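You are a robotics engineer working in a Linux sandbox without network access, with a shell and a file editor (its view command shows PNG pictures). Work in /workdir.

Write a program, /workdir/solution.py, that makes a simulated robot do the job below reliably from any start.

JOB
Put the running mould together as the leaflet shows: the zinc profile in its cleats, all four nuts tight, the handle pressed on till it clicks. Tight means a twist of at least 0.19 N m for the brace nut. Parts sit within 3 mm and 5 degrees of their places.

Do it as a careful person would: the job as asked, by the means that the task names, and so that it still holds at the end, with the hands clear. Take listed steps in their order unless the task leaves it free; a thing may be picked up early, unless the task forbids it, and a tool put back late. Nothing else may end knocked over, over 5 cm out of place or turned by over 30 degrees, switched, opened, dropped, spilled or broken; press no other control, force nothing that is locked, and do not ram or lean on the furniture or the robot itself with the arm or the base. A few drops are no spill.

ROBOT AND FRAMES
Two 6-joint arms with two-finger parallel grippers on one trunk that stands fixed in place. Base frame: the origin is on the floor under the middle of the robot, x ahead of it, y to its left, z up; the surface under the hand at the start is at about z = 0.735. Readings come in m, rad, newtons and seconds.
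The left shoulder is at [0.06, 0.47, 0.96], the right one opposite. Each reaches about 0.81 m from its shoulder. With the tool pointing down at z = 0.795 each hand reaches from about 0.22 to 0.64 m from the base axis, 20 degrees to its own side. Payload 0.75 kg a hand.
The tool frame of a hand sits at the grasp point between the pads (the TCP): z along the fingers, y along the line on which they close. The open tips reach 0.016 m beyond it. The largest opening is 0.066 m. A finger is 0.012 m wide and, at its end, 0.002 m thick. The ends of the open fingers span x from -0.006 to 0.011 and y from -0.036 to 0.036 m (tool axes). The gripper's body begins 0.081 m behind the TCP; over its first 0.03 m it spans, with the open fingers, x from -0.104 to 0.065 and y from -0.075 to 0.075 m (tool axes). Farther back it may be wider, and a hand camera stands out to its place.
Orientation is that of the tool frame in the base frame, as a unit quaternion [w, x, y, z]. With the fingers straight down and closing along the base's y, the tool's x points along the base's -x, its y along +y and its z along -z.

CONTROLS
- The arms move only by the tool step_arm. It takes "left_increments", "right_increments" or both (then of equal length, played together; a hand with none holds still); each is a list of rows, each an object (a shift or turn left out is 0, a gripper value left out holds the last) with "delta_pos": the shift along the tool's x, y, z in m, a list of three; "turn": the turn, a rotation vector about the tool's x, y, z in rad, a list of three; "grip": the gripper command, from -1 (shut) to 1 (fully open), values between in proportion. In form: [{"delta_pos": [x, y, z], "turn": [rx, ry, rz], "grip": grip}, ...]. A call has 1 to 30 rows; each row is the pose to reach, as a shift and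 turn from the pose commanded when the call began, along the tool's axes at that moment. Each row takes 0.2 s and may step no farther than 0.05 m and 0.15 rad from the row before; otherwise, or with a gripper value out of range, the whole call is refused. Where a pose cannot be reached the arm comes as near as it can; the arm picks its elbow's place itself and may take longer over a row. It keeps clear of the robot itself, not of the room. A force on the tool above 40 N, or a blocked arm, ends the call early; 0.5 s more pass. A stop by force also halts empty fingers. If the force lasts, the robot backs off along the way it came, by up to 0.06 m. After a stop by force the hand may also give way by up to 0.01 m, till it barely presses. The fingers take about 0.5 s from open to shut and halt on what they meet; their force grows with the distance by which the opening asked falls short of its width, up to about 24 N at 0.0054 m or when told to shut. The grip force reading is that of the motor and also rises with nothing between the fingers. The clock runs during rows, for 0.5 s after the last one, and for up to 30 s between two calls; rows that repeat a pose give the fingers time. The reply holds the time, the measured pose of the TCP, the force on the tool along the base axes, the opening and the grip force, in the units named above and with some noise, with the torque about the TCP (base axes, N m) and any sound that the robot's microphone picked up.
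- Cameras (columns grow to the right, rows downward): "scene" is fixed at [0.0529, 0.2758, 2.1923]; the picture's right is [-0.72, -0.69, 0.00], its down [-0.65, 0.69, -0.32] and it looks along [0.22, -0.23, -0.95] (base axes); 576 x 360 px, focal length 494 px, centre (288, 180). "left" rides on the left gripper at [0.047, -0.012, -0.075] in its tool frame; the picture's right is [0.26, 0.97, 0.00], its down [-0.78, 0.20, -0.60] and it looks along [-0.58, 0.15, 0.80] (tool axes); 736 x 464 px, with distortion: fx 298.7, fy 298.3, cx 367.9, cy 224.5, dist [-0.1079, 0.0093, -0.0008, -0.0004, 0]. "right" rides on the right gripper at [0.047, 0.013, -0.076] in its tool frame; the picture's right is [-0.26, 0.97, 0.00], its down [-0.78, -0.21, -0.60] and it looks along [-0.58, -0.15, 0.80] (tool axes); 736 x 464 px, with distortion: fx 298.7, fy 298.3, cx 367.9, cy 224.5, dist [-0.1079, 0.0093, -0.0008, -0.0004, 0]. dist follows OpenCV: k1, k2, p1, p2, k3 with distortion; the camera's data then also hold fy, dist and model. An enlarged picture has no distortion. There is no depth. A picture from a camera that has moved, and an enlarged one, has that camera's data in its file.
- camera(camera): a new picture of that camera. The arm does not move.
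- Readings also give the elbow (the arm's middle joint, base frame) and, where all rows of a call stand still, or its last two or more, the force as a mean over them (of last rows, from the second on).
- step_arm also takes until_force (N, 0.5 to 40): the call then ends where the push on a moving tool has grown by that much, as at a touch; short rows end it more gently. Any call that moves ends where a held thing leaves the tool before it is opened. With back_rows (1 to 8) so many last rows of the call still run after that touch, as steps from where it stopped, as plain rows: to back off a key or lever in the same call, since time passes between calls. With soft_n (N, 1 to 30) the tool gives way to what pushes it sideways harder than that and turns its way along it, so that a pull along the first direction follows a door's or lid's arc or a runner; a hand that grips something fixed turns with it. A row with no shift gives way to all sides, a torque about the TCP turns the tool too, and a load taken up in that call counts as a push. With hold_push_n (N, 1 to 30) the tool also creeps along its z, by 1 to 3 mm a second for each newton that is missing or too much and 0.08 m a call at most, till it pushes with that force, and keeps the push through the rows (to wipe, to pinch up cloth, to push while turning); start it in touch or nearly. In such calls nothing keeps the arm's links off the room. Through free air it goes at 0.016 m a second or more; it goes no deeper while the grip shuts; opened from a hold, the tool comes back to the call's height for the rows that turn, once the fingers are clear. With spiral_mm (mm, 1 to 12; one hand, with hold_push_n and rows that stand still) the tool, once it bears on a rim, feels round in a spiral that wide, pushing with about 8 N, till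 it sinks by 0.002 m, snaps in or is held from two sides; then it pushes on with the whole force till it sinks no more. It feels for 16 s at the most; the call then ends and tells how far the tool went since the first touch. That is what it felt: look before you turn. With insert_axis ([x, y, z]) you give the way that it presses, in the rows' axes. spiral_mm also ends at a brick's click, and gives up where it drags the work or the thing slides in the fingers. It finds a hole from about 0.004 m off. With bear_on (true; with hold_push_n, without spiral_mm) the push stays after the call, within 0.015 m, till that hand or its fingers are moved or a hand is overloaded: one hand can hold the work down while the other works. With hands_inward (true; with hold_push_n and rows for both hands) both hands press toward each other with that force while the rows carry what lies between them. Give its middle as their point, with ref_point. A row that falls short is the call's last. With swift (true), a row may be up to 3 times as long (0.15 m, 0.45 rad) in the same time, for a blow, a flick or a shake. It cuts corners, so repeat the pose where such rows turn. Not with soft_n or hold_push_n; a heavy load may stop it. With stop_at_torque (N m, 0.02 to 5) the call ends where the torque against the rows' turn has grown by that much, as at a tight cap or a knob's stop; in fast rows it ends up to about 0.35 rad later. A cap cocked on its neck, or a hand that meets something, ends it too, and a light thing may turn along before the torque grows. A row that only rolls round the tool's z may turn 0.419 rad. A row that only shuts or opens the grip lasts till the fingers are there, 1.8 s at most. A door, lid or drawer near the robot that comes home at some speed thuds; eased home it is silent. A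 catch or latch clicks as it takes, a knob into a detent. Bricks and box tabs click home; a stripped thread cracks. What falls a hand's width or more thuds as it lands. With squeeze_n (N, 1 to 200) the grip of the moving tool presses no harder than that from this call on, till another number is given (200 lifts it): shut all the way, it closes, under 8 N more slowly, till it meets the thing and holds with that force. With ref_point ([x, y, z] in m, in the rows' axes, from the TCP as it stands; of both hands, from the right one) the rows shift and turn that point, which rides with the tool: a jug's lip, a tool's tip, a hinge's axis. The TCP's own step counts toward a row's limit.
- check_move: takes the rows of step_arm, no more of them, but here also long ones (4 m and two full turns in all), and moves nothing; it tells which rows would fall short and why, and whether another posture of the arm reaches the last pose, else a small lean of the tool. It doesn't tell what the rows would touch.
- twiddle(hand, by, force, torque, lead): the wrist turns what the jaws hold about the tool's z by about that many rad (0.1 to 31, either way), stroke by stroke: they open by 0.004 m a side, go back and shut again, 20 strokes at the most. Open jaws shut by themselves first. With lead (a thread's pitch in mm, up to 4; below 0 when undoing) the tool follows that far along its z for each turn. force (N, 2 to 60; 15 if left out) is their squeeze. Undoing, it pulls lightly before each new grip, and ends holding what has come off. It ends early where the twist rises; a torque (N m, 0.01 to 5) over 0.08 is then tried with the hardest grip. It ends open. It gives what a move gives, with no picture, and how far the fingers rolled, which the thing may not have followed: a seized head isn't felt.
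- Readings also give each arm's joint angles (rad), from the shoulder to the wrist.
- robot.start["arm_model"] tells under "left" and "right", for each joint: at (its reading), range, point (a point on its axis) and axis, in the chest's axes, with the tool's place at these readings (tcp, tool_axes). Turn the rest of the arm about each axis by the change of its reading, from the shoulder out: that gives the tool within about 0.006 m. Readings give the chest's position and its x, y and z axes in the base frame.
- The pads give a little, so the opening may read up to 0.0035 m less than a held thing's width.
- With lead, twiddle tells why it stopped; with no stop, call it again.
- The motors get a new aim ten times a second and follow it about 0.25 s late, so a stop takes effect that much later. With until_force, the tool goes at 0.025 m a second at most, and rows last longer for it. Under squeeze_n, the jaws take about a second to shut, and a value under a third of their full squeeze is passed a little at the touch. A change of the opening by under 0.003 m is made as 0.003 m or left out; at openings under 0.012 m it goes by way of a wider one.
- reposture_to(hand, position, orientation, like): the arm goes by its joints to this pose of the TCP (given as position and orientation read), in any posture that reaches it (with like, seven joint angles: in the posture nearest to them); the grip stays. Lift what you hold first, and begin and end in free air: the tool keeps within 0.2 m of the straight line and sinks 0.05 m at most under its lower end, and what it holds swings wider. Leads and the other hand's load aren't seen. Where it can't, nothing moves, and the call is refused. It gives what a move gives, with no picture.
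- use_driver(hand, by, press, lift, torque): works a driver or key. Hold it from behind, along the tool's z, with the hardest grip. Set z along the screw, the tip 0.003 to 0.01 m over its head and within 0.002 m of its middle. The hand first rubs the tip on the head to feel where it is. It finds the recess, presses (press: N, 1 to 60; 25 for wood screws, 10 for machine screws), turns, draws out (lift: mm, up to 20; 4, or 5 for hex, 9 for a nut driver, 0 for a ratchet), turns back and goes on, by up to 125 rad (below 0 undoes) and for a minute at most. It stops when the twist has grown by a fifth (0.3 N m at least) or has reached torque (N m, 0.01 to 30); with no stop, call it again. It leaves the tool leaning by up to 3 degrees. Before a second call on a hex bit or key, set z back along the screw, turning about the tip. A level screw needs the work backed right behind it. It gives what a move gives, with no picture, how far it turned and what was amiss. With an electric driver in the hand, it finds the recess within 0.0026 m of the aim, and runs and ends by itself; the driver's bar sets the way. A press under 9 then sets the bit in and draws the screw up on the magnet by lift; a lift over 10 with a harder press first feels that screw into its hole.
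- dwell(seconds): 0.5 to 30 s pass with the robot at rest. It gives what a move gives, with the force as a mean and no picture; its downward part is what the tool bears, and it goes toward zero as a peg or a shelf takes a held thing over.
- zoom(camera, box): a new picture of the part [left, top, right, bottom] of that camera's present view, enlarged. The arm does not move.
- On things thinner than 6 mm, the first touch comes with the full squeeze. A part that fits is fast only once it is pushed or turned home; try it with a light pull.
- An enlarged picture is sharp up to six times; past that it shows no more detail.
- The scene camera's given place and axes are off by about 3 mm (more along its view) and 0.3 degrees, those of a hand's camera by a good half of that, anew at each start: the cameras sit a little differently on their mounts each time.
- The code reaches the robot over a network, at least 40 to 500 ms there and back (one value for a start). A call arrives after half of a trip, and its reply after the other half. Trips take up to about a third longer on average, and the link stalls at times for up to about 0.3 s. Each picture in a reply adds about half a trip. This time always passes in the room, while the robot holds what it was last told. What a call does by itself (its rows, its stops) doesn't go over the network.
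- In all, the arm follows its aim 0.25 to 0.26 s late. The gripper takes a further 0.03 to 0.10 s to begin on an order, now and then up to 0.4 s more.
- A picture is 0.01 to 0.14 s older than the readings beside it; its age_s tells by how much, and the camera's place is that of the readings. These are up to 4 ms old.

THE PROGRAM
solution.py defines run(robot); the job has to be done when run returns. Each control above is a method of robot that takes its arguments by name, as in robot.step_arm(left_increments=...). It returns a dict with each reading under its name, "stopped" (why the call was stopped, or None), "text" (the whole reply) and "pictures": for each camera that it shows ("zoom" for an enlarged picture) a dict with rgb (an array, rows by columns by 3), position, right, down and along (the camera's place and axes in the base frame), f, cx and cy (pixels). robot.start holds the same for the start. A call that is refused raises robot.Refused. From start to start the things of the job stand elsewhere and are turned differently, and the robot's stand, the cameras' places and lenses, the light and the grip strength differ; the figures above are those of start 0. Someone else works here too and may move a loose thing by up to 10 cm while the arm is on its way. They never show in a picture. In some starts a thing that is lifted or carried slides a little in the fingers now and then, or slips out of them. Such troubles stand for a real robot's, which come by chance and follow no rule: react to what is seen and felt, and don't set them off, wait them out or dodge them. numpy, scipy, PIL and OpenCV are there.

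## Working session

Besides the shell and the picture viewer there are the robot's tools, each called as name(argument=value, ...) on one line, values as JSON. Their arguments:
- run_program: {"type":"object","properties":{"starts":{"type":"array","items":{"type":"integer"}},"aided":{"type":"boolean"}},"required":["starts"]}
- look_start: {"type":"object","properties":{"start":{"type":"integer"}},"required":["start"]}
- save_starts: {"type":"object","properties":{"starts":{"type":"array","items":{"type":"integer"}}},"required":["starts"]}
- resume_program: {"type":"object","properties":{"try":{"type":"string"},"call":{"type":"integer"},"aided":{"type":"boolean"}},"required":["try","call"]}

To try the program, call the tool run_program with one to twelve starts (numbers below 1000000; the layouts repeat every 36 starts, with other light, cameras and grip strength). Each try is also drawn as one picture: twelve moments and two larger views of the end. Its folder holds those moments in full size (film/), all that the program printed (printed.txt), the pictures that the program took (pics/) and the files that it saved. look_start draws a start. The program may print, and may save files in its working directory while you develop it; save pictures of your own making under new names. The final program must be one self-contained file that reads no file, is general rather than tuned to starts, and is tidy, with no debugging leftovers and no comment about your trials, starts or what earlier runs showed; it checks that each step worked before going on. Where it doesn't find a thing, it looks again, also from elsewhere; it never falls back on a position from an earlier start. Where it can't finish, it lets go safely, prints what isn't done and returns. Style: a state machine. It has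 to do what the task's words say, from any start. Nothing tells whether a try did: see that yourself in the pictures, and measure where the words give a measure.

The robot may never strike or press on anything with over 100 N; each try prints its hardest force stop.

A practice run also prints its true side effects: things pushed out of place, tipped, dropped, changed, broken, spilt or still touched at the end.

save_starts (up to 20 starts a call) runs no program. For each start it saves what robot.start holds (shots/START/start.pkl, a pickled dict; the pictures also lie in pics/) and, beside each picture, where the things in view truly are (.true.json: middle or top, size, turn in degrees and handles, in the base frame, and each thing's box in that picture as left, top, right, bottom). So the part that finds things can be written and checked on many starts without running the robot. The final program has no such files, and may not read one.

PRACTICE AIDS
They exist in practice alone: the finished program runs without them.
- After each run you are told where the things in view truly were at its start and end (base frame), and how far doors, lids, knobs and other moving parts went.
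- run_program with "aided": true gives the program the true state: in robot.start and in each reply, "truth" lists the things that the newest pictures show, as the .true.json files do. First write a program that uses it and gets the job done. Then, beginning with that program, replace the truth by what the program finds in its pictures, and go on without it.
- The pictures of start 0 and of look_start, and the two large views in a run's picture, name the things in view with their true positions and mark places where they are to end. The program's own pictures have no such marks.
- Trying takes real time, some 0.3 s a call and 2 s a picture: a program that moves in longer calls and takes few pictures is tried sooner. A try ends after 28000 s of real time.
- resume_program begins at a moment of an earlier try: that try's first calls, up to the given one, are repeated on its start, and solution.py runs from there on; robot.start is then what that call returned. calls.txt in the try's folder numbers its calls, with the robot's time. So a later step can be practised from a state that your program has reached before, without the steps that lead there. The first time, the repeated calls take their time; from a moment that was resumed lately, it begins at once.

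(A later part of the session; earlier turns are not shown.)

```bash
cd /workdir && cat src/h_plans.py
```

```text
# ---------------------------------------------------------------- the leaflet

class Step:
    """A step of the leaflet, in mm: the part's keys go down onto anchors, which lie on other parts.

    The part first meets its seat 'lead' above it, is safely in 'bite' lower, and is let go 'stop' above it.
    It comes down 'bias' to the side, along the seat's x, where a wall is to guide it in.
    """

    def __init__(self, name, part, keys, anchors, lead, bite=4, stop=0, bias=0):
        self.name, self.part, self.keys = name, part, np.array(keys) * MM
        self.bases, self.anchors = [base for base, *_ in anchors], np.array([point for _, *point in anchors]) * MM
        self.lead, self.bite, self.stop, self.bias = np.array([lead, bite, stop, bias]) * MM
        self.turns = np.arange(0, 360, 15 if len(keys) == 1 else 180 if 'brace' in part else 360) * DEG

    def seats(self, scene, mould=None):
        """The poses that the part may end in, as things stand or for one or many other poses of the mould."""
        frames = [scene.named(base).world if mould is None else mould for base in self.bases]
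        anchors = np.array([carry(frame, point) for frame, point in zip(frames, self.anchors)])
        turn = bearing_of(anchors[-1] - anchors[0]) - bearing_of(self.keys[-1] - self.keys[0])
        turns = spin(Z, np.add.outer(turn, self.turns))
        return shift(anchors.mean(0))[..., None, :, :] @ turns @ shift(-self.keys.mean(0))


ZINC_KEYS = [(0, 60, 0), (0, -60, 0)]
ZINC_BACK = Step('the zinc profile in its stand', 'zinc', ZINC_KEYS,
                 [('board', 4.4, -235.7, 0), ('board', 4.4, -355.7, 0)], 18, stop=4)


def leaflet_steps():
    studs = {'far': ('slipper', 100, 0), 'near': ('slipper', -100, 0),
             'middle': ('stock', 0, -100), 'end': ('stock', 0, -158)}
    middle = [(0, 0, 0)]
    steps = [Step('the stock in the slipper\'s groove', 'stock', [(0, 26, 13), (0, -26, 13)],
                  [('slipper', 0, 26, 13), ('slipper', 0, -26, 13)], 10),
             Step('the zinc profile in its cleats', 'zinc', ZINC_KEYS,
                  [('stock', -10.6, -40, 4), ('stock', -10.6, -160, 4)], 80, bite=7, stop=18, bias=-1.2)]
    steps += [Step('a pillar on the %s stud' % name, 'pillar', middle, [studs[name] + (23.6,)], 82)
              for name in ('far', 'near')]
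    steps += [Step('the %s on its studs' % name, name, [(half, 0, 0), (-half, 0, 0)],
                   [studs[end] + (84.3,) for end in ends], 21.3)
              for name, half, ends in (('long brace', 93.5, ('near', 'end')), ('short brace', 70.7, ('far', 'middle')))]
    steps += [Step('a tight nut on the %s stud' % name, 'nut', middle, [place + (94.3,)], 11.3, bite=3, stop=6.3)
              for name, place in studs.items()]
    return steps + [Step('the handle pressed on its peg', 'handle', middle, [('stock', 0, 5.5, 85.2)], 10.8, 3, stop=3.5)]


# ---------------------------------------------------------------- grasps and plans

# For each kind of part: its width between the pads, and the points that they may close on, the best first.
HOLDS = {'slipper': (50, [(55, 0, 12), (-55, 0, 12), (70, 0, 12), (-70, 0, 12)]),
         'stock': (18, [(0, -64, 70), (0, -76, 72), (0, -88, 74)]),
         'zinc': (2, [(0, -17, 73), (0, 17, 73), (0, -25, 73), (0, 25, 73)]),
         'brace': (22.4, [(0, 0, 7), (15, 0, 7), (-15, 0, 7)]),
         'pillar': (22, [(0, 0, 46), (0, 0, 15), (0, 0, 30.5)]),
         'nut': (25.5, [(0, 0, 10.5)]),
         'handle': (30.7, [(0, 0, 30)])}
DRAG_HOLD = (18, [(0, 26, 72)])
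STEADY_HOLDS = [('stock', (18, [(0, 28, 66)])), ('stock', (25.7, [(-3.85, -166.5, 55)])), ('slipper', (50, [(-113, 0, 13)]))]
TWISTING_HAND = lathe([(0, 120), (400, 120)], 'black', sides=16, backdrop=True)
PRESS_POINTS = {'stock': (0, -20, 84), 'zinc': (0, 20, 79), 'brace': (0, 0, 10), 'pillar': (7, 0, 61),
                'handle': (0, 0, 41)}
RIGHTS_ITSELF = {'nut': 20 * DEG, 'pillar': 6 * DEG, 'handle': 9 * DEG}
PADS = np.array([(2.5, 0, 9), (2.5, 0, 12.5)]) * MM
LEEWAY = 8 * MM
MOULD = np.array([(x, y, z) for z in (0, 111) for x, y in
                  ((-125, -25), (-125, 25), (-17, 42), (17, 42), (125, 25), (125, -25), (17, -182), (-17, -182))]) * MM
# The costs of passing a part from hand to hand, of twisting with no hand to steady the mould, and of the impossible.
RELAY, UNSTEADY, HOPELESS = 3.5, 7, 50
Plan = namedtuple('Plan', 'cost arm part grasp width goal index purpose')


def span(part, hold=None):
    return (hold or HOLDS[part.kind])[0] * MM


def grasps(part, steepest=np.pi, hold=None):
    """Poses of the tool in the part's frame that close level, and the cost of each."""
    points, up = np.array((hold or HOLDS[part.kind])[1]) * MM, part.world[2, :3]
    if not part.round:
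        bearings = np.array([90, -90] if part.kind in ('stock', 'zinc') else [0, 180]) * DEG
    elif abs(up[2]) > np.cos(10 * DEG):
        bearings = np.arange(0, 360, 15) * DEG
    else:
        bearings = bearing_of(up) + np.array([0, 180]) * DEG
    pitches = np.arange(-180, 180, 7.5) * DEG
    point, pad, bearing, pitch = combinations(range(len(points)), range(len(PADS)), bearings,
                                              pitches[np.abs(pitches) <= steepest])
    G = shift(points[point.astype(int)]) @ attitude(bearing, pitch) @ shift(-PADS[pad.astype(int)])
    downward = G[:, :3, 2] @ up < -0.2
    return G[downward], (0.1 * point + 0.15 * pad)[downward]


def distinct(G, cost, features, most):
    """The cheapest grasp for each set of features, the cheapest first."""
    order = np.argsort(cost)
    order = order[np.sort(np.unique(features[order].round(3), axis=0, return_index=True)[1])[:most]]
    return G[order], cost[order]


def envelope(places):
    """A body that holds the finished mould at all these places."""
    return [Solid(carry(np.array(places), MOULD).reshape(-1, 3) / MM, 'wood', True)], pose()


def cheapest(plans):
    return min(filter(None, plans), key=lambda plan: plan.cost, default=None)


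class Planner:
    """Chooses where the mould stands, what is moved next, by which arm and in which grasp."""

    def __init__(self, rig, scene, space, eyes):
        self.rig, self.scene, self.space, self.eyes = rig, scene, space, eyes
        self.board, self.slipper, self.stock = (scene.named(name) for name in ('board', 'slipper', 'stock'))
        self.barred, self.holding = [], {}

    def loose(self):
        return [part for part in self.scene.parts if part.known and part.kind in HOLDS and not part.step]

    def battens(self):
        return self.board.solids[2:], self.board.world

    def on_board(self, points, overhang):
        return np.all(np.abs(carry(inv(self.board.world), points)[..., :2]) < BOARD_HALF + overhang, (-1, -2))

    # ------------------------------------------------------------ one move

    @staticmethod
    def strain(arm, T, rise):
        """The cost of working at these poses of the tool and up to rise above them; infinite beyond reach."""
        low = arm.joints_for(T)
        high = arm.joints_for(shift(rise * Z) @ T, low)
        margin, slant = np.minimum(arm.margin(low), arm.margin(high)), angle_between(T[..., :3, 2], -Z)
        cost = 2 * np.maximum(0.2 - margin, 0) + 2.5 * np.maximum(1.25 - high[..., 2], 0) ** 2 + slant + slant ** 2
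        return np.where(margin > (-0.03 if arm.load else 0.03), cost, np.inf)

    def ease(self, arm, points, tilts=(0, 15, 30, 42)):
        """The strain of reaching out to these points with each of the tilts."""
        T = shift(points) @ attitude(bearing_of(points - arm.shoulder), np.array(tilts)[:, None] * DEG)
        return self.strain(arm, T, 0.025)

    def squeeze(self, arm, T, width, obstacles):
        """The cost of the room that the hand has at these poses of the tool; infinite if there is too little."""
        room = self.space.room(arm, arm.joints_for(T), width, obstacles, far=0.012)
        return np.where(room > (-1.5 if arm.load else 1.2) * MM, 120 * np.maximum(5 * MM - room, 0), np.inf)

    def picks(self, arm, part, obstacles, hold=None):
        """The grasps by which the arm holds the part or can pick it up, and their costs."""
        if part.held or arm.load:
            count = int(arm.load is part)
            return inv(part.local)[None][:count], np.zeros(count)
        G, cost = grasps(part, hold=hold)
        cost = cost + self.strain(arm, part.world @ G, 0.035) + part.fumbled * self.scene.random.uniform(size=len(G))
        some = np.argsort(cost)[:min(np.isfinite(cost).sum(), 400)]
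        G, cost = G[some], cost[some]
        cost += self.squeeze(arm, part.world @ G, min(span(part, hold) + 2 * LEEWAY, OPEN), obstacles)
        return G[np.isfinite(cost)], cost[np.isfinite(cost)]

    def pickable(self, part, obstacles):
        arms = sorted(self.rig.arms, key=lambda arm: norm(part.centre - arm.shoulder))
        return any(len(self.picks(arm, part, obstacles)[0]) for arm in arms)

    def landing(self, arm, part, G, cost, goals, rise, purpose, obstacles):
        """The best of the goals for the part, together with the best of the grasps, or None."""
        T = goals @ G[:, None]
        cost = cost + self.strain(arm, T, rise)
        order = np.argsort(cost, axis=None)[:min(np.isfinite(cost).sum(), 1500)]
        best = None
        for first in range(0, len(order), 30):
            rows, columns = np.unravel_index(order[first:first + 30], cost.shape)
            if best and cost[rows[0], columns[0]] > best.cost - 0.05:
                break
            total = cost[rows, columns] + self.squeeze(arm, T[rows, columns], span(part) + 10 * MM, obstacles)
            k = total.argmin()
            if total[k] < (best.cost if best else np.inf):
                best = Plan(total[k], arm, part, G[rows[k]], span(part), goals[columns[k]], columns[k], purpose)
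        return best

    def carriage(self, part, goals, rise, purpose, ghosts=()):
        """The best plan that takes the part to one of the goals in one go, or None. Ghosts are obstacles to come."""
        sliding, plans = purpose == 'slide', []
        along = [self.slipper] + self.slipper.riders if sliding else [part]
        for arm in self.rig.arms:
            G, cost = self.picks(arm, part, self.space.obstacles() + list(ghosts), DRAG_HOLD if sliding else None)
            if len(G):
                plans.append(self.landing(arm, part, G, cost[:, None], goals, rise, purpose, self.space.obstacles(along)))
        return cheapest(plans)

    def fitting(self, part, step, mould=None, ghosts=()):
        """The best plan that takes the part straight to its seat."""
        goals = shift(step.stop * Z) @ step.seats(self.scene, mould)
        return self.carriage(part, goals, step.lead - step.stop + 0.01, 'fit', ghosts)

    def upright(self, point, width, obstacles, steadied=False):
        """The best arm and pose for a tool that points straight down at the point, and a hold for the other hand."""
        T = shift(point) @ attitude(np.arange(0, 360, 15) * DEG, 0)
        choices = []
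        for arm in self.rig.arms:
            cost = self.strain(arm, T, 0.012)
            some = np.isfinite(cost)
            cost[some] += self.squeeze(arm, T[some], width, obstacles)
            cost += 0.02 * np.abs(np.nan_to_num(arm.joints_for(T)[:, 5]))
            q = arm.joints_for(T[cost.argmin()])
            hold = self.steadying(self.rig.other(arm), point, q) if steadied and some.any() else None
            choices.append((cost.min() + (0.2 * hold.cost if hold else UNSTEADY), arm, T[cost.argmin()], hold))
        cost, *best = min(choices, key=lambda choice: choice[0])
        if np.isinf(cost):
            raise Failed('no hand reaches there from above')
        return best

    def steadying(self, arm, point, other_q):
        """The arm's best plan for holding the mould while the other hand twists above the point, or None."""
        obstacles, plans = self.space.obstacles() + [([TWISTING_HAND], shift(point))], []
        for name, hold in STEADY_HOLDS:
            part = self.scene.named(name)
            G, cost = self.picks(arm, part, obstacles, hold)
            if len(G):
                T = part.world @ G
                q = arm.joints_for(T)
                cost += 5 * (hand_room(T, span(part, hold), self.space.obstacles([part])) < 2 * MM)
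                cost += 50 * np.maximum(arm.sign * (T[:, 1, 3] - point[1]), 0)
                for rise in (0, 0.06):
                    cost[self.space.apart(arm, np.array([self.space.raised(arm, one, rise) for one in q]), other_q) < 0.03] = np.inf
                if np.isfinite(cost).any():
                    plans.append(Plan(cost.min(), arm, part, G[cost.argmin()], span(part, hold), None, 0, 'hold'))
        return cheapest(plans)

    # ------------------------------------------------------------ where the mould stands

    def steady_effort(self, arm, step, places):
        """The least strain of holding the mould at each of these places while the other hand tightens the step's nut."""
        if step not in self.holding:
            bodies = [(self.scene.named(other.part).solids, other.seats(self.scene, pose())[0]) for other in leaflet_steps()[:-1]]
            bodies += [self.slipper.solids, pose()], ([TWISTING_HAND], step.seats(self.scene, pose())[0])
            sets = [(grasps(self.scene.named(name), 76 * DEG, hold)[0], hold[0] * MM) for name, hold in STEADY_HOLDS]
            self.holding[step] = np.concatenate([G[hand_room(G, min(width + 2 * LEEWAY, OPEN), bodies) > 3.5 * MM]
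                                                 for G, width in sets])
        T = places @ self.holding[step][:, None]
        return np.where(gaps(carry(T, CAMERA_CASE.corners), [TRUNK]) > 7 * MM, self.strain(arm, T, 0.05), np.inf).min(0)

    def effort(self, step, places):
        """The least strain of doing the step with the mould at each of these places."""
        part, seats = self.scene.named(step.part), step.seats(self.scene, places)
        efforts = [np.full(len(places), HOPELESS if part.known or part.round else 0)]
        for arm in self.rig.arms:
            if part.round:
                cost = self.ease(arm, seats[:, 0, :3, 3] + (part.corners[:, 2].max() + step.stop) * Z, [0])[0]
                if part.kind == 'nut':
                    cost += np.minimum(0.2 * self.steady_effort(self.rig.other(arm), step, places), UNSTEADY)
                efforts.append(cost)
                continue
            G, cost = self.picks(arm, part, self.space.obstacles([other for other in self.loose() if other.round]))
            if part.kind == 'brace':
                relayed = grasps(part, 31 * DEG)[0]
                G, cost = np.concatenate([G, relayed]), np.r_[cost, np.full(len(relayed), RELAY)]
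            if len(G):
                G, cost = distinct(G, cost, G[:, :3, :3].reshape(-1, 9), 40)
                efforts.append((cost + self.strain(arm, seats[:, :, None] @ G, step.lead + 0.01)).min((1, 2)))
        tried = [norm(places[:, :3, 3] - place) < 0.03 for other, place in self.barred if other is step]
        return np.min(efforts, 0) + 10 * sum(tried)

    def stations(self, steps, immovable):
        """Where the mould is to stand for each of the steps, so that all are in easy reach with few moves.

        The bare slipper can be lifted to any place; once the stock is in, the mould is only slid along the board.
        """
        bare, here = not self.stock.step, carry(inv(self.board.world), self.slipper.place)
        x, y = combinations(np.r_[here[0], np.arange(-0.07, 0.04, 0.02) if bare else []],
                            np.r_[here[1], np.arange(-0.2, 0.225, 0.015)])
        places = pose((self.board if bare else self.slipper).world[:3, :3], carry(self.board.world, np.c_[x, y, 0 * x]))
        places[0] = self.slipper.world
        loose = [part for part in self.loose() if part is not self.slipper and not part.held]
        fixed = [self.battens()] + [part.body for part in loose if not part.round or part in immovable]

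        def room(points):
            return gaps(carry(inv(places), points), [envelope([pose()])])

        free = room(np.concatenate([carry(T, skin(solids, 25)) for solids, T in fixed])) > 9 * MM
        free &= self.on_board(carry(places, MOULD), 0.03) & (gaps(carry(places, MOULD), [TRUNK]) > 0.02)
        crowding = np.where(free, sum(0.5 * (room(part.centre[None]) < 0.025) for part in loose if part.round), np.inf)

        def moves(part, hold):
            G = grasps(part, 46 * DEG, hold)[0]
            G = G[G[:, 1, 2] < 0.2][::2]
            strains = np.concatenate([self.strain(arm, places @ G[:, None], 0.035) for arm in self.rig.arms])
            return crowding + 0.5 * np.min([np.add.outer(strain, strain) for strain in strains], 0)

        stretch = np.sum(~free[1:] & (x[:, None] == x[1:]) & (y[:, None] > y[1:]) & (y[1:] != y[0]), 1)
        possible = (x[:, None] == x) & (stretch[:, None] == stretch) & (np.abs(y[:, None] - y) > 0.012)
        slides = np.where(possible, 2 + moves(self.stock, DRAG_HOLD), np.inf)
        np.fill_diagonal(slides, 0)
        value, choices = np.zeros(len(places)), []
        for step in reversed(steps):
            transit = slides
            if step.part == 'stock':
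                transit = 0.5 + 2 * self.slipper.ferried + moves(self.slipper, (50, HOLDS['slipper'][1][:2]))
                np.fill_diagonal(transit, crowding)
            total = transit + value + self.effort(step, places)
            value, choices = total.min(1), [total.argmin(1)] + choices
        return [places[k] for k in itertools.accumulate(choices, lambda k, choice: choice[k], initial=0)][1:]

    # ------------------------------------------------------------ setting parts down on the way

    def ferry(self, part, uses, keep_off):
        """A plan that stands the part on a free spot from which it can be fitted, or at least picked up again.

        The uses are the steps that it may serve for, each with the pose that the mould will then have.
        """
        ghosts = [envelope([mould for _, mould in uses])]
        bodies = [self.battens(), *keep_off] + self.space.obstacles([part, self.board])
        spots = combinations(np.arange(-0.16, 0.17, 0.02), np.arange(-0.43, 0.44, 0.02), [0]).T
        spots = carry(self.board.world, spots)
        spots = spots[gaps(spots[:, None] + 5 * MM * Z, bodies) > 0.035]
        if part.world[2, 2] > 0.98 and not part.held:
            spots = spots[norm(spots - part.place) > 0.04]
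        reach = {arm: self.ease(arm, spots + 0.02 * Z) for arm in self.rig.arms}
        seats = np.array([step.seats(self.scene, mould)[0, :3, 3] + (step.lead + 0.02) * Z for step, mould in uses])
        onward = np.min([(reach[arm][:, :, None] + self.ease(arm, seats)[:, None]).min(0) for arm in self.rig.arms], 0)
        onward = np.minimum(onward, 6).mean(1) + 2 * (1 - gaps(spots[:, None], ghosts + keep_off[1:], far=0.12) / 0.12)
        picks = {arm: self.picks(arm, part, self.space.obstacles()) for arm in self.rig.arms}
        start, fallback = (part.parent, part.local), None
        for _ in range(6):
            plan = cheapest(self.staging(arm, part, *picks[arm], spots, onward, reach[arm].min(0), bodies)
                            for arm in self.rig.arms)
            if plan is None:
                break
            part.parent, part.local = None, self.eyes.settled(part, plan.goal)
            direct = any(self.fitting(part, step, mould, ghosts) for step, mould in uses)
            if not direct and not fallback and self.pickable(part, self.space.obstacles() + ghosts):
                fallback = plan
            part.parent, part.local = start
            if direct:
                return plan
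            onward[norm((spots - carry(plan.goal, part.middle))[:, :2]) < 0.05] = np.inf
        return fallback

    def staging(self, arm, part, G, cost, spots, onward, reach, bodies):
        """The arm's best plan for setting the part down on one of the spots, as nearly upright as it can."""
        some = np.argsort(onward + reach)[:np.isfinite(onward + reach).sum()]
        if not len(G) or not len(some):
            return None
        count = 10 if part.round else 60
        some = np.r_[some[:count], some[count::len(some) // 12 + 1]]
        G, cost = distinct(G, cost, np.c_[G[:, 2], np.abs(G[:, 2, 0])], 40)
        up, tilts = part.world[2, :3], [0]
        if part.round and up[2] < np.cos(10 * DEG):
            tilts = np.r_[np.array([0, 0.5, 1]) * RIGHTS_ITSELF[part.kind], [np.pi / 2, 1.8] if up[2] < -0.4 else []]
        spot, turn, tilt = combinations(some, np.arange(0, 360, 20) * DEG, tilts)
        spot = spot.astype(int)
        goals = shift(spots[spot]) @ spin(Z, turn) @ spin(unit(np.cross(up, Z) + 1e-9 * X), tilt) @ shift(-part.middle)
        goals = self.eyes.rested(part, goals)
        points = carry(goals, skin(part.solids, 20))
        clear = (gaps(points, bodies) > 0.015) & self.on_board(points, 0 if part.round else 0.02)
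        cost = cost[:, None] + (onward[spot] + 1.5 * tilt)[clear]
        return self.landing(arm, part, G, cost, goals[clear], 0.025, 'ferry', self.space.obstacles([part]))

    # ------------------------------------------------------------ what comes next

    def next_move(self, steps):
        """The plan for what has to be moved next to get on with the first of these steps, or None."""
        immovable = []
        for _ in range(5):
            if sum(step is steps[0] for step, _ in self.barred) > 4:
                break
            uses = list(zip(steps, self.stations(steps, immovable)))
            station, stuck = uses[0][1], len(immovable)
            moved = np.any(station != self.slipper.world)
            plan = self.make_room(uses, immovable) if moved or not self.stock.step else None
            if not plan and len(immovable) > stuck:
                continue
            plan = plan or (self.move_mould(station) if moved else self.advance(uses))
            if plan:
                return plan
            self.barred.append((steps[0], station[:3, 3]))
        return None

    def onward(self, part, steps):
        """A plan for a part that is in the hand already: to its seat if it can go there, or else out of the hand."""
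        barred = any(step is steps[0] and norm(place - self.slipper.place) < 0.01 for step, place in self.barred)
        plan = self.fitting(part, steps[0]) if part.name == steps[0].part and not barred else None
        return plan or self.put_away(part, steps)

    def put_away(self, part, steps):
        if part.kind == 'zinc':
            plan = self.fitting(part, ZINC_BACK)
            return plan and plan._replace(purpose='back')
        if part is self.slipper:
            x, y = combinations(np.arange(-0.05, 0.02, 0.02), np.arange(-0.1, 0.16, 0.02))
            goals = self.board.world @ shift(np.c_[x, y, 0 * x])
            clear = gaps(carry(goals, skin(part.solids, 15)), self.space.obstacles([self.board])) > 8 * MM
            return self.carriage(part, goals[clear], 0.025, 'ferry')
        return self.shelve(part, [(step, self.slipper.world) for step in steps])

    def sweep(self, uses):
        return envelope([mould for _, mould in uses] + ([self.slipper.world] if self.stock.step else []))

    def shelve(self, part, uses, apart_from=()):
        """A plan that sets the part down where the mould will leave it alone."""
        own = [use for use in uses if use[0].part == part.name]
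        if part.ferried >= 4 and not part.held:
            return None
        return self.ferry(part, own[:1] if own[0] is uses[0] else own, [self.sweep(uses), *apart_from])

    def make_room(self, uses, immovable):
        """A plan for a small part that lies in the mould's way, or that the mould would put out of reach."""
        for part in self.loose():
            if part.round and part not in immovable:
                ghost = envelope([mould for step, mould in uses if step.part == part.name])
                in_the_way = gaps(carry(part.world, part.corners)[None], [self.sweep(uses)])[0] < 8 * MM
                near = gaps(part.centre[None, None], [ghost], far=0.2)[0] < 0.15
                if in_the_way or (near and not self.pickable(part, self.space.obstacles() + [ghost])):
                    plan = self.shelve(part, uses)
                    if plan:
                        return plan
                    if in_the_way:
                        immovable.append(part)
        return None

    def move_mould(self, station):
        if self.stock.step:
            goal = shift(station[:3, 3] - self.slipper.place) @ self.stock.world
            return self.carriage(self.stock, goal[None], 0.025, 'slide')
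        return self.carriage(self.slipper, station[None], 0.025, 'ferry')

    def advance(self, uses):
        """A plan that fits the next part; or brings it nearer; or takes away what keeps the hand from it."""
        step = uses[0][0]
        parts = [part for part in self.loose() if part.name == step.part]
        plan = cheapest(self.fitting(part, step) for part in parts)
        if not plan and step.part not in ('stock', 'zinc'):
            plan = cheapest(self.shelve(part, uses) for part in parts)
        for part, other in itertools.product(parts, self.loose()):
            if not plan and other.round and other not in parts and norm(other.centre - part.centre) < 0.2:
                other.known = False
                blocks = self.fitting(part, step) or (part.kind not in ('stock', 'zinc') and self.shelve(part, uses))
                other.known = True
                plan = self.shelve(other, uses, [part.body]) if blocks else None
        return plan
```

```bash
cd /workdir && cat src/i_hands.py
```

```text
# ---------------------------------------------------------------- picking and placing

SLIP = sigmas((1, 0.1, 1), (0.15, 1.5, 0.15))  # what a part may do between the pads
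TIPS = np.array([2.75, 0, 16]) * MM


class Hands:
    """Picks parts up and puts them down, watching them all the way."""

    def __init__(self, rig, scene, space, eyes):
        self.rig, self.scene, self.space, self.eyes = rig, scene, space, eyes
        self.board, self.slipper, self.stock = (scene.named(name) for name in ('board', 'slipper', 'stock'))

    def hover(self, arm, T, rise, width=None, roll=None):
        q = arm.joints_for(T)
        if arm.margin(q) < -0.1:
            raise Failed('out of the %s hand\'s reach' % arm.side)
        self.space.travel(arm, self.space.raised(arm, q if roll is None else np.r_[q[:5], roll], rise), width)
        arm.sync()

    def above(self, arm, T, height):
        """Takes the tool to a height above pose T, or as high as it reaches."""
        goals = shift(np.outer(np.linspace(height, 0, 10), Z)) @ T
        arm.glide(goals[np.argmax(arm.margin(arm.joints_for(goals, arm.q)) > -0.05)])

    def check_lying(self, arm, part):
        """Looks at a part that lies below the hand. It is lost if neither picture shows it there."""
        part.loosen(FLAT)
        for point in (None, part.centre):
            if self.eyes.sees(self.eyes.look(arm, point, part.radius + 0.015), part, FLAT):
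                return
        part.lose()
        raise Failed('the %s is not where it was' % part.name)

    def check_mould(self, arms):
        """Looks at the mould with one hand after the other. It is lost if it fails to show where it is in view."""
        verdicts = []
        for arm in filter(None, arms):
            verdicts.append(self.eyes.sees(self.eyes.look(arm), self.slipper, FLAT))
            if verdicts[-1]:
                return
        if False in verdicts:
            self.slipper.lose()
            raise Failed('the slipper is not where it was')

    def check_held(self, arm, look, shaken=1.0):
        """Whether the look shows the held part, wherever it has slipped to."""
        return self.eyes.sees(look, arm.load, max(shaken, 1) * SLIP, PADS[0])

    def close_on(self, plan, root):
        """Shuts the fingers on a part in the planned grasp. The root is the part itself, or what it stands on."""
        arm, part, grasp = plan.arm, plan.part, plan.grasp
        self.hover(arm, part.world @ grasp, 0.06, min(plan.width + 2 * LEEWAY + 4 * MM, OPEN))
        expected = part.world
        self.check_lying(arm, root)
        self.above(arm, part.world @ grasp, 0.027)
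        self.check_lying(arm, root)
        strayed = offset(expected, part.world)
        if norm(strayed[:3]) > 6 * MM or norm(strayed[3:]) > 10 * DEG:
            raise Failed('the %s has moved' % part.name)
        arm.glide(shift(3 * MM * Z) @ part.world @ grasp)
        arm.settle(part.world @ grasp, PADS[0], 0.8 * MM, 5)
        arm.grip(0)
        if not max(plan.width - 4.5 * MM, 0.5 * MM) < arm.width < plan.width + 2 * MM:
            root.loosen(4 * FLAT)
            part.fumbled += 1
            if part.round:
                part.lose()
            raise Failed('the fingers did not get hold of the %s' % part.name)

    def pick(self, plan):
        arm, part = plan.arm, plan.part
        self.close_on(plan, part)
        self.take(arm, part)
        arm.rise(0.045)
        part.loosen(2 * SLIP, PADS[0])
        self.check_held(arm, self.eyes.look(arm))

    @staticmethod
    def take(arm, part):
        """Ties the part to the hand, whose pads have centred and squared it."""
        local, normal = inv(arm.tool) @ part.world, Z if part.round else X if part.kind in ('stock', 'zinc') else Y
        across = local[:3, :3] @ normal
        squared = unit(across * (X + Z if part.round else Y))
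        local = shift(PADS[0]) @ pose(rotation(np.cross(across, squared))) @ shift(-PADS[0]) @ local
        nearest = carry(inv(local), PADS[0]) * (Z if part.round else 1 - normal)
        part.attach(arm.hand, shift(-carry(local, nearest)[1] * Y) @ local, sigmas((0.5, 0.6, 0.5), 0.4))
        part.loosen(SLIP, PADS[0])
        arm.load_width = arm.width

    @staticmethod
    def let_go(arm, rise=0.06):
        arm.grip(min(arm.width + 13 * MM, OPEN))
        arm.rise(rise)

    def set_down(self, plan):
        arm, part = plan.arm, plan.part

        def tool_for(height):
            return shift(height * Z) @ self.eyes.rested(part, plan.goal) @ inv(part.local)

        self.hover(arm, tool_for(0), 0.06)
        part.loosen(2 * SLIP, PADS[0])
        self.check_held(arm, self.eyes.look(arm))
        self.above(arm, tool_for(0), 0.02)
        arm.glide(tool_for(6 * MM))
        part.loosen(SLIP, PADS[0])
        self.check_held(arm, self.eyes.look(arm))
        arm.settle(tool_for(3 * MM), PADS[0], 1.5 * MM, 3)
        arm.glide(tool_for(-1.5 * MM))
        part.move_to(self.board, self.eyes.settled(part, part.world), sigmas((2.5, 2.5, 0.2), (0.2, 0.2, 1.5)))
        part.ferried += 1
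        self.let_go(arm, 0.045)
        self.check_lying(arm, part)

    def slide(self, plan):
        """Slides the mould along the board by its stock."""
        arm, slipper = plan.arm, self.slipper
        goal = plan.goal[:3, 3]
        self.close_on(plan, slipper)
        hold, attitude_ = inv(arm.tool) @ slipper.world, arm.tool[:3, :3]
        for _ in range(20):
            rest = (goal - self.stock.place) * (1, 1, 0)
            if norm(rest) < 4 * MM:
                return self.let_go(arm)
            leg = rest * min(1, 0.03 / norm(rest))
            arm.glide(pose(attitude_, (self.stock.world @ plan.grasp)[:3, 3] + leg), until_force=20)
            slipper.move_to(self.board, self.eyes.settled(slipper, arm.tool @ hold), 2.5 * FLAT)
            if not self.eyes.sees(self.eyes.look(arm), slipper, FLAT) or not arm.synced:
                break
            hold = inv(arm.tool) @ slipper.world
        raise Failed('the mould does not slide to its place')

    def press(self, arm, T, forces):
        """Presses with the shut fingertips, with one force after the other till something clicks.

        T is the pose of the tool, as a function, at which they just touch.
        """
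        self.above(arm, T(), 0.012)
        self.eyes.look(arm)
        arm.glide(shift(4 * MM * Z) @ T())
        arm.settle(shift(2.5 * MM * Z) @ T(), TIPS, 0.8 * MM, 5)
        clicks = self.rig.clicks
        for force in forces:
            if self.rig.clicks == clicks:
                arm.send([arm.aim] * 15, hold_push_n=force)
        arm.lose_aim()
        arm.rise(0.07)


class Fitting:
    """Brings a held part onto its seat in small steps, while the other hand's camera watches from the side."""

    def __init__(self, hands, plan, step):
        self.hands, self.eyes, self.step = hands, hands.eyes, step
        self.arm, self.part, self.index, self.spotter = plan.arm, plan.part, plan.index, None
        self.base, self.clicks = hands.scene.named(step.bases[0]), hands.rig.clicks

    @property
    def clicked(self):
        return self.hands.rig.clicks > self.clicks

    @property
    def home(self):
        return self.step.seats(self.hands.scene)[self.index]

    @property
    def mouth(self):
        return carry(self.home, self.step.keys.mean(0)) + self.step.lead * Z

    @property
    def point(self):
        return carry(self.part.local, self.step.keys.mean(0))

    def misses(self):
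        """Where the part's keys are, from where they are to end."""
        return carry(self.part.world, self.step.keys) - carry(self.home, self.step.keys)

    def height(self):
        return self.misses()[:, 2].max()

    def tool_for(self, height, aside=(0, 0)):
        return self.home @ shift((*aside, height)) @ inv(self.part.local)

    def shake_mould(self, shaken):
        self.hands.slipper.loosen(shaken * 0.5 * FLAT)
        for part in self.hands.slipper.riders:
            if part.kind != 'nut':
                part.loosen(min(shaken, 1) * sigmas(0.15, 0.2 if part.kind == 'stock' else 0.1))

    def watch(self, shaken=1.0):
        """Looks anew at the part and its seat, both of which may have given way."""
        self.part.loosen(shaken * SLIP, PADS[0])
        self.shake_mould(shaken)
        if self.spotter:
            self.eyes.look(self.spotter, self.mouth, norm(self.step.keys - self.step.keys.mean(0)).max() + 0.03)
        look = self.eyes.look(self.arm)
        self.hands.check_held(self.arm, look)
        return look

    def approach(self):
        """Brings the part over its seat, and makes sure that the mould is where it is thought to be."""
        self.hands.hover(self.arm, self.tool_for(self.step.lead), 0.03)
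        self.shake_mould(2)
        self.part.loosen(2 * SLIP, PADS[0])
        working = [self.arm.joints_for(self.tool_for(height), self.arm.q) for height in (0, self.step.lead)]
        self.spotter = self.eyes.watch_from_side(self.arm, self.mouth, np.nan_to_num(working))
        self.hands.check_mould([self.spotter, self.arm])
        self.watch()

    def line_up(self):
        lead, bias = self.step.lead, np.array([self.step.bias, 0])
        self.arm.glide(self.tool_for(lead + 8 * MM, bias))
        self.watch(0.3)
        for _ in range(3):
            self.arm.settle(self.tool_for(lead + 3.5 * MM, bias), self.point, 0.5 * MM, 6)
            self.watch(0.1)
            if norm(self.misses()[:, :2] - self.home[:2, :2] @ bias).max() < 0.8 * MM:
                break

    def enter(self):
        """Steps down until the keys are in. Where they rest on a rim, it feels around."""
        lead, bias, stuck = self.step.lead, np.array([self.step.bias, 0]), 0
        for _ in range(16):
            before = self.height()
            aside = bias if before > lead - 1.2 * MM else -0.5 * bias
            aside = aside + 0.45 * MM * np.sqrt(max(stuck - 1, 0)) * np.array([np.cos(2.4 * stuck), np.sin(2.4 * stuck)])
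            goal = self.tool_for(self.misses()[:, 2].mean() - 2.2 * MM, aside)
            self.arm.edge(goal, self.point, before > lead + 3 * MM)
            self.watch(0.5)
            if self.height() < lead - self.step.bite:
                return True
            stuck += before - self.height() < 0.6 * MM and before < lead + 1.5 * MM
            if stuck > 7 or np.ptp(self.misses()[:, 2]) > 5 * MM or self.arm.force[2] > 18:
                break
        return False

    def lower(self):
        for _ in range(8):
            if self.height() < self.step.stop + 1.8 * MM:
                return True
            self.arm.glide(self.tool_for(max(self.height() - 0.025, self.step.stop - 1.5 * MM)))
            self.watch()
        return False

    def insert(self):
        for _ in range(4):
            self.line_up()
            if self.enter():
                self.lower()
                return
        raise Failed('the %s does not go in' % self.part.name)

    def release(self):
        self.part.move_to(self.base, shift(self.step.stop * Z * (self.part.kind == 'nut')) @ self.home, sigmas(0.5, 0.5))
        self.hands.let_go(self.arm)

    def rest(self, arms):
        """Looks for the part on its seat with these hands. Gives how high above it the part is, or None if it is not there."""
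        part, step = self.part, self.step
        self.shake_mould(2)
        self.hands.check_mould(arms)
        part.known = False
        looks = [self.eyes.look(arm, carry(self.home, part.middle), part.radius + 0.02)[0] for arm in arms if arm]
        best = (SEEN, None)
        for height in np.unique([0, step.stop, step.lead - step.bite]):
            part.move_to(self.base, shift(height * Z) @ self.home, sigmas((0.7, 0.7, 3), 1))
            shares = [self.hands.scene.fit(picture, part) for picture in looks]
            best = max(best, (np.mean([s for s in shares if s is not None] or [0]), part.world), key=lambda entry: entry[0])
            if best[0] > 0.8:
                break
        if best[1] is not None:
            part.move_to(self.base, best[1], sigmas(0.3, 0.3))
        if best[1] is None or norm(self.misses()[:, :2]).max() > 3 * MM:
            part.lose()
            return None
        if part.kind == 'nut':
            part.move_to(self.base, shift(self.height() * Z) @ self.home, sigmas((0.1, 0.1, 0.5), 0.2))
        return self.height()


class Tightening:
    """Runs a nut down its stud with strokes of the last joint, and feels when it is tight."""

    STROKE = 2.6
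    GRIP = np.array([0, 0, 9]) * MM
    FIRM, TIGHT, ENOUGH = 0.09, 0.27, 0.2  # N m beyond the twist of a free nut

    def __init__(self, fitting, arm):
        self.fitting, self.hands, self.eyes = fitting, fitting.hands, fitting.eyes
        self.nut, self.arm, self.spotter, self.steadied = fitting.part, arm, None, False
        self.twists, self.firm_for = [], 0

    def grip_pose(self):
        """The pose of the upright tool on the nut, rolled as it is now."""
        T = self.arm.tool
        T = nudged(T, np.r_[0, 0, 0, np.cross(T[:3, 2], -Z)])
        return shift(carry(self.nut.world, HOLDS['nut'][1][0] * np.array(MM)) - carry(T, self.GRIP)) @ T

    def roll(self, angle, **options):
        """Turns the last joint to an angle, counted the way that tightens."""
        arm = self.arm
        angles = np.linspace(arm.aim[5], arm.sign * angle, int(abs(arm.sign * angle - arm.aim[5]) / 0.4) + 2)[1:]
        for part in np.array_split(angles, len(angles) // 8 + 1):
            aims = [np.r_[arm.aim[:5], q] for q in [*part, part[-1], part[-1]]]
            if arm.send(aims, **options)['stopped']:
                break

    def start(self, T, hold):
        """Brings the hand over the nut. The other hand holds the mould, or else watches it."""
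        arm, hands = self.arm, self.hands
        hands.hover(arm, T, 0.035, 0.04, -arm.sign * self.STROKE)
        if hold:
            hands.close_on(hold, hands.slipper)
        rolled = [np.r_[arm.joints_for(T)[:5], angle] for angle in np.linspace(-2.6, 2.6, 7)]
        self.spotter = hold.arm if hold else self.eyes.watch_from_side(arm, self.nut.centre, rolled)
        self.steadied = bool(hold)

    def observe(self):
        """Looks anew at the nut and at the mould, which may have turned with it."""
        self.fitting.shake_mould(2)
        self.nut.loosen(sigmas((0.02, 0.02, 1), 0.02))
        pivot = carry(inv(self.hands.board.world), self.nut.place)
        self.hands.slipper.loosen(sigmas(0, (0, 0, 1 if self.steadied else 3)), pivot)
        if self.spotter:
            self.eyes.look(self.spotter, *([self.nut.centre, 0.05] if self.steadied else []))
        self.hands.check_mould([self.arm, self.spotter])

    def stroke(self):
        """One stroke. Gives True once the nut is tight."""
        arm = self.arm
        self.observe()
        if arm.tool[2, 3] - self.grip_pose()[2, 3] > 6 * MM:
            self.hands.above(arm, self.grip_pose(), 0.015)
            arm.glide(shift(3 * MM * Z) @ self.grip_pose())
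        arm.settle(self.grip_pose(), self.GRIP, 0.6 * MM, 6)
        arm.grip(0)
        if abs(arm.width - span(self.nut)) > 4 * MM:
            raise Failed('the fingers did not get hold of the nut')
        if self.fitting.height() > 1.8 * MM and not self.twists:
            self.roll(self.STROKE, stop_at_torque=0.17)
        elif self.snug():
            return True
        arm.grip(0.04)
        if not arm.synced:
            self.twists.append(0.04)
            arm.rise(0.03)
            arm.sync()
        self.roll(-self.STROKE)
        return False

    def snug(self):
        """Turns on in small steps to the end of the stroke. Gives True once the nut is tight."""
        arm = self.arm
        while arm.sign * arm.aim[5] < self.STROKE:
            free = np.median([0.04] * 3 + [twist for twist in self.twists if twist < 0.11])
            recent = np.array(([free] * 3 + self.twists)[-3:]) - free
            if np.median(recent) > (self.TIGHT if self.firm_for < 0.8 else self.ENOUGH):
                return True
            if self.firm_for > 1.6:
                raise Failed('the nut does not get tight')
            step = 0.08 if recent[-1] > self.FIRM else 0.2
            self.firm_for += step * (recent[-1] > self.FIRM)
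            self.roll(arm.sign * arm.aim[5] + step)
            self.twists.append(arm.moment[2])
            if recent[-1] > self.FIRM and not self.steadied:
                self.observe()
        return False
```

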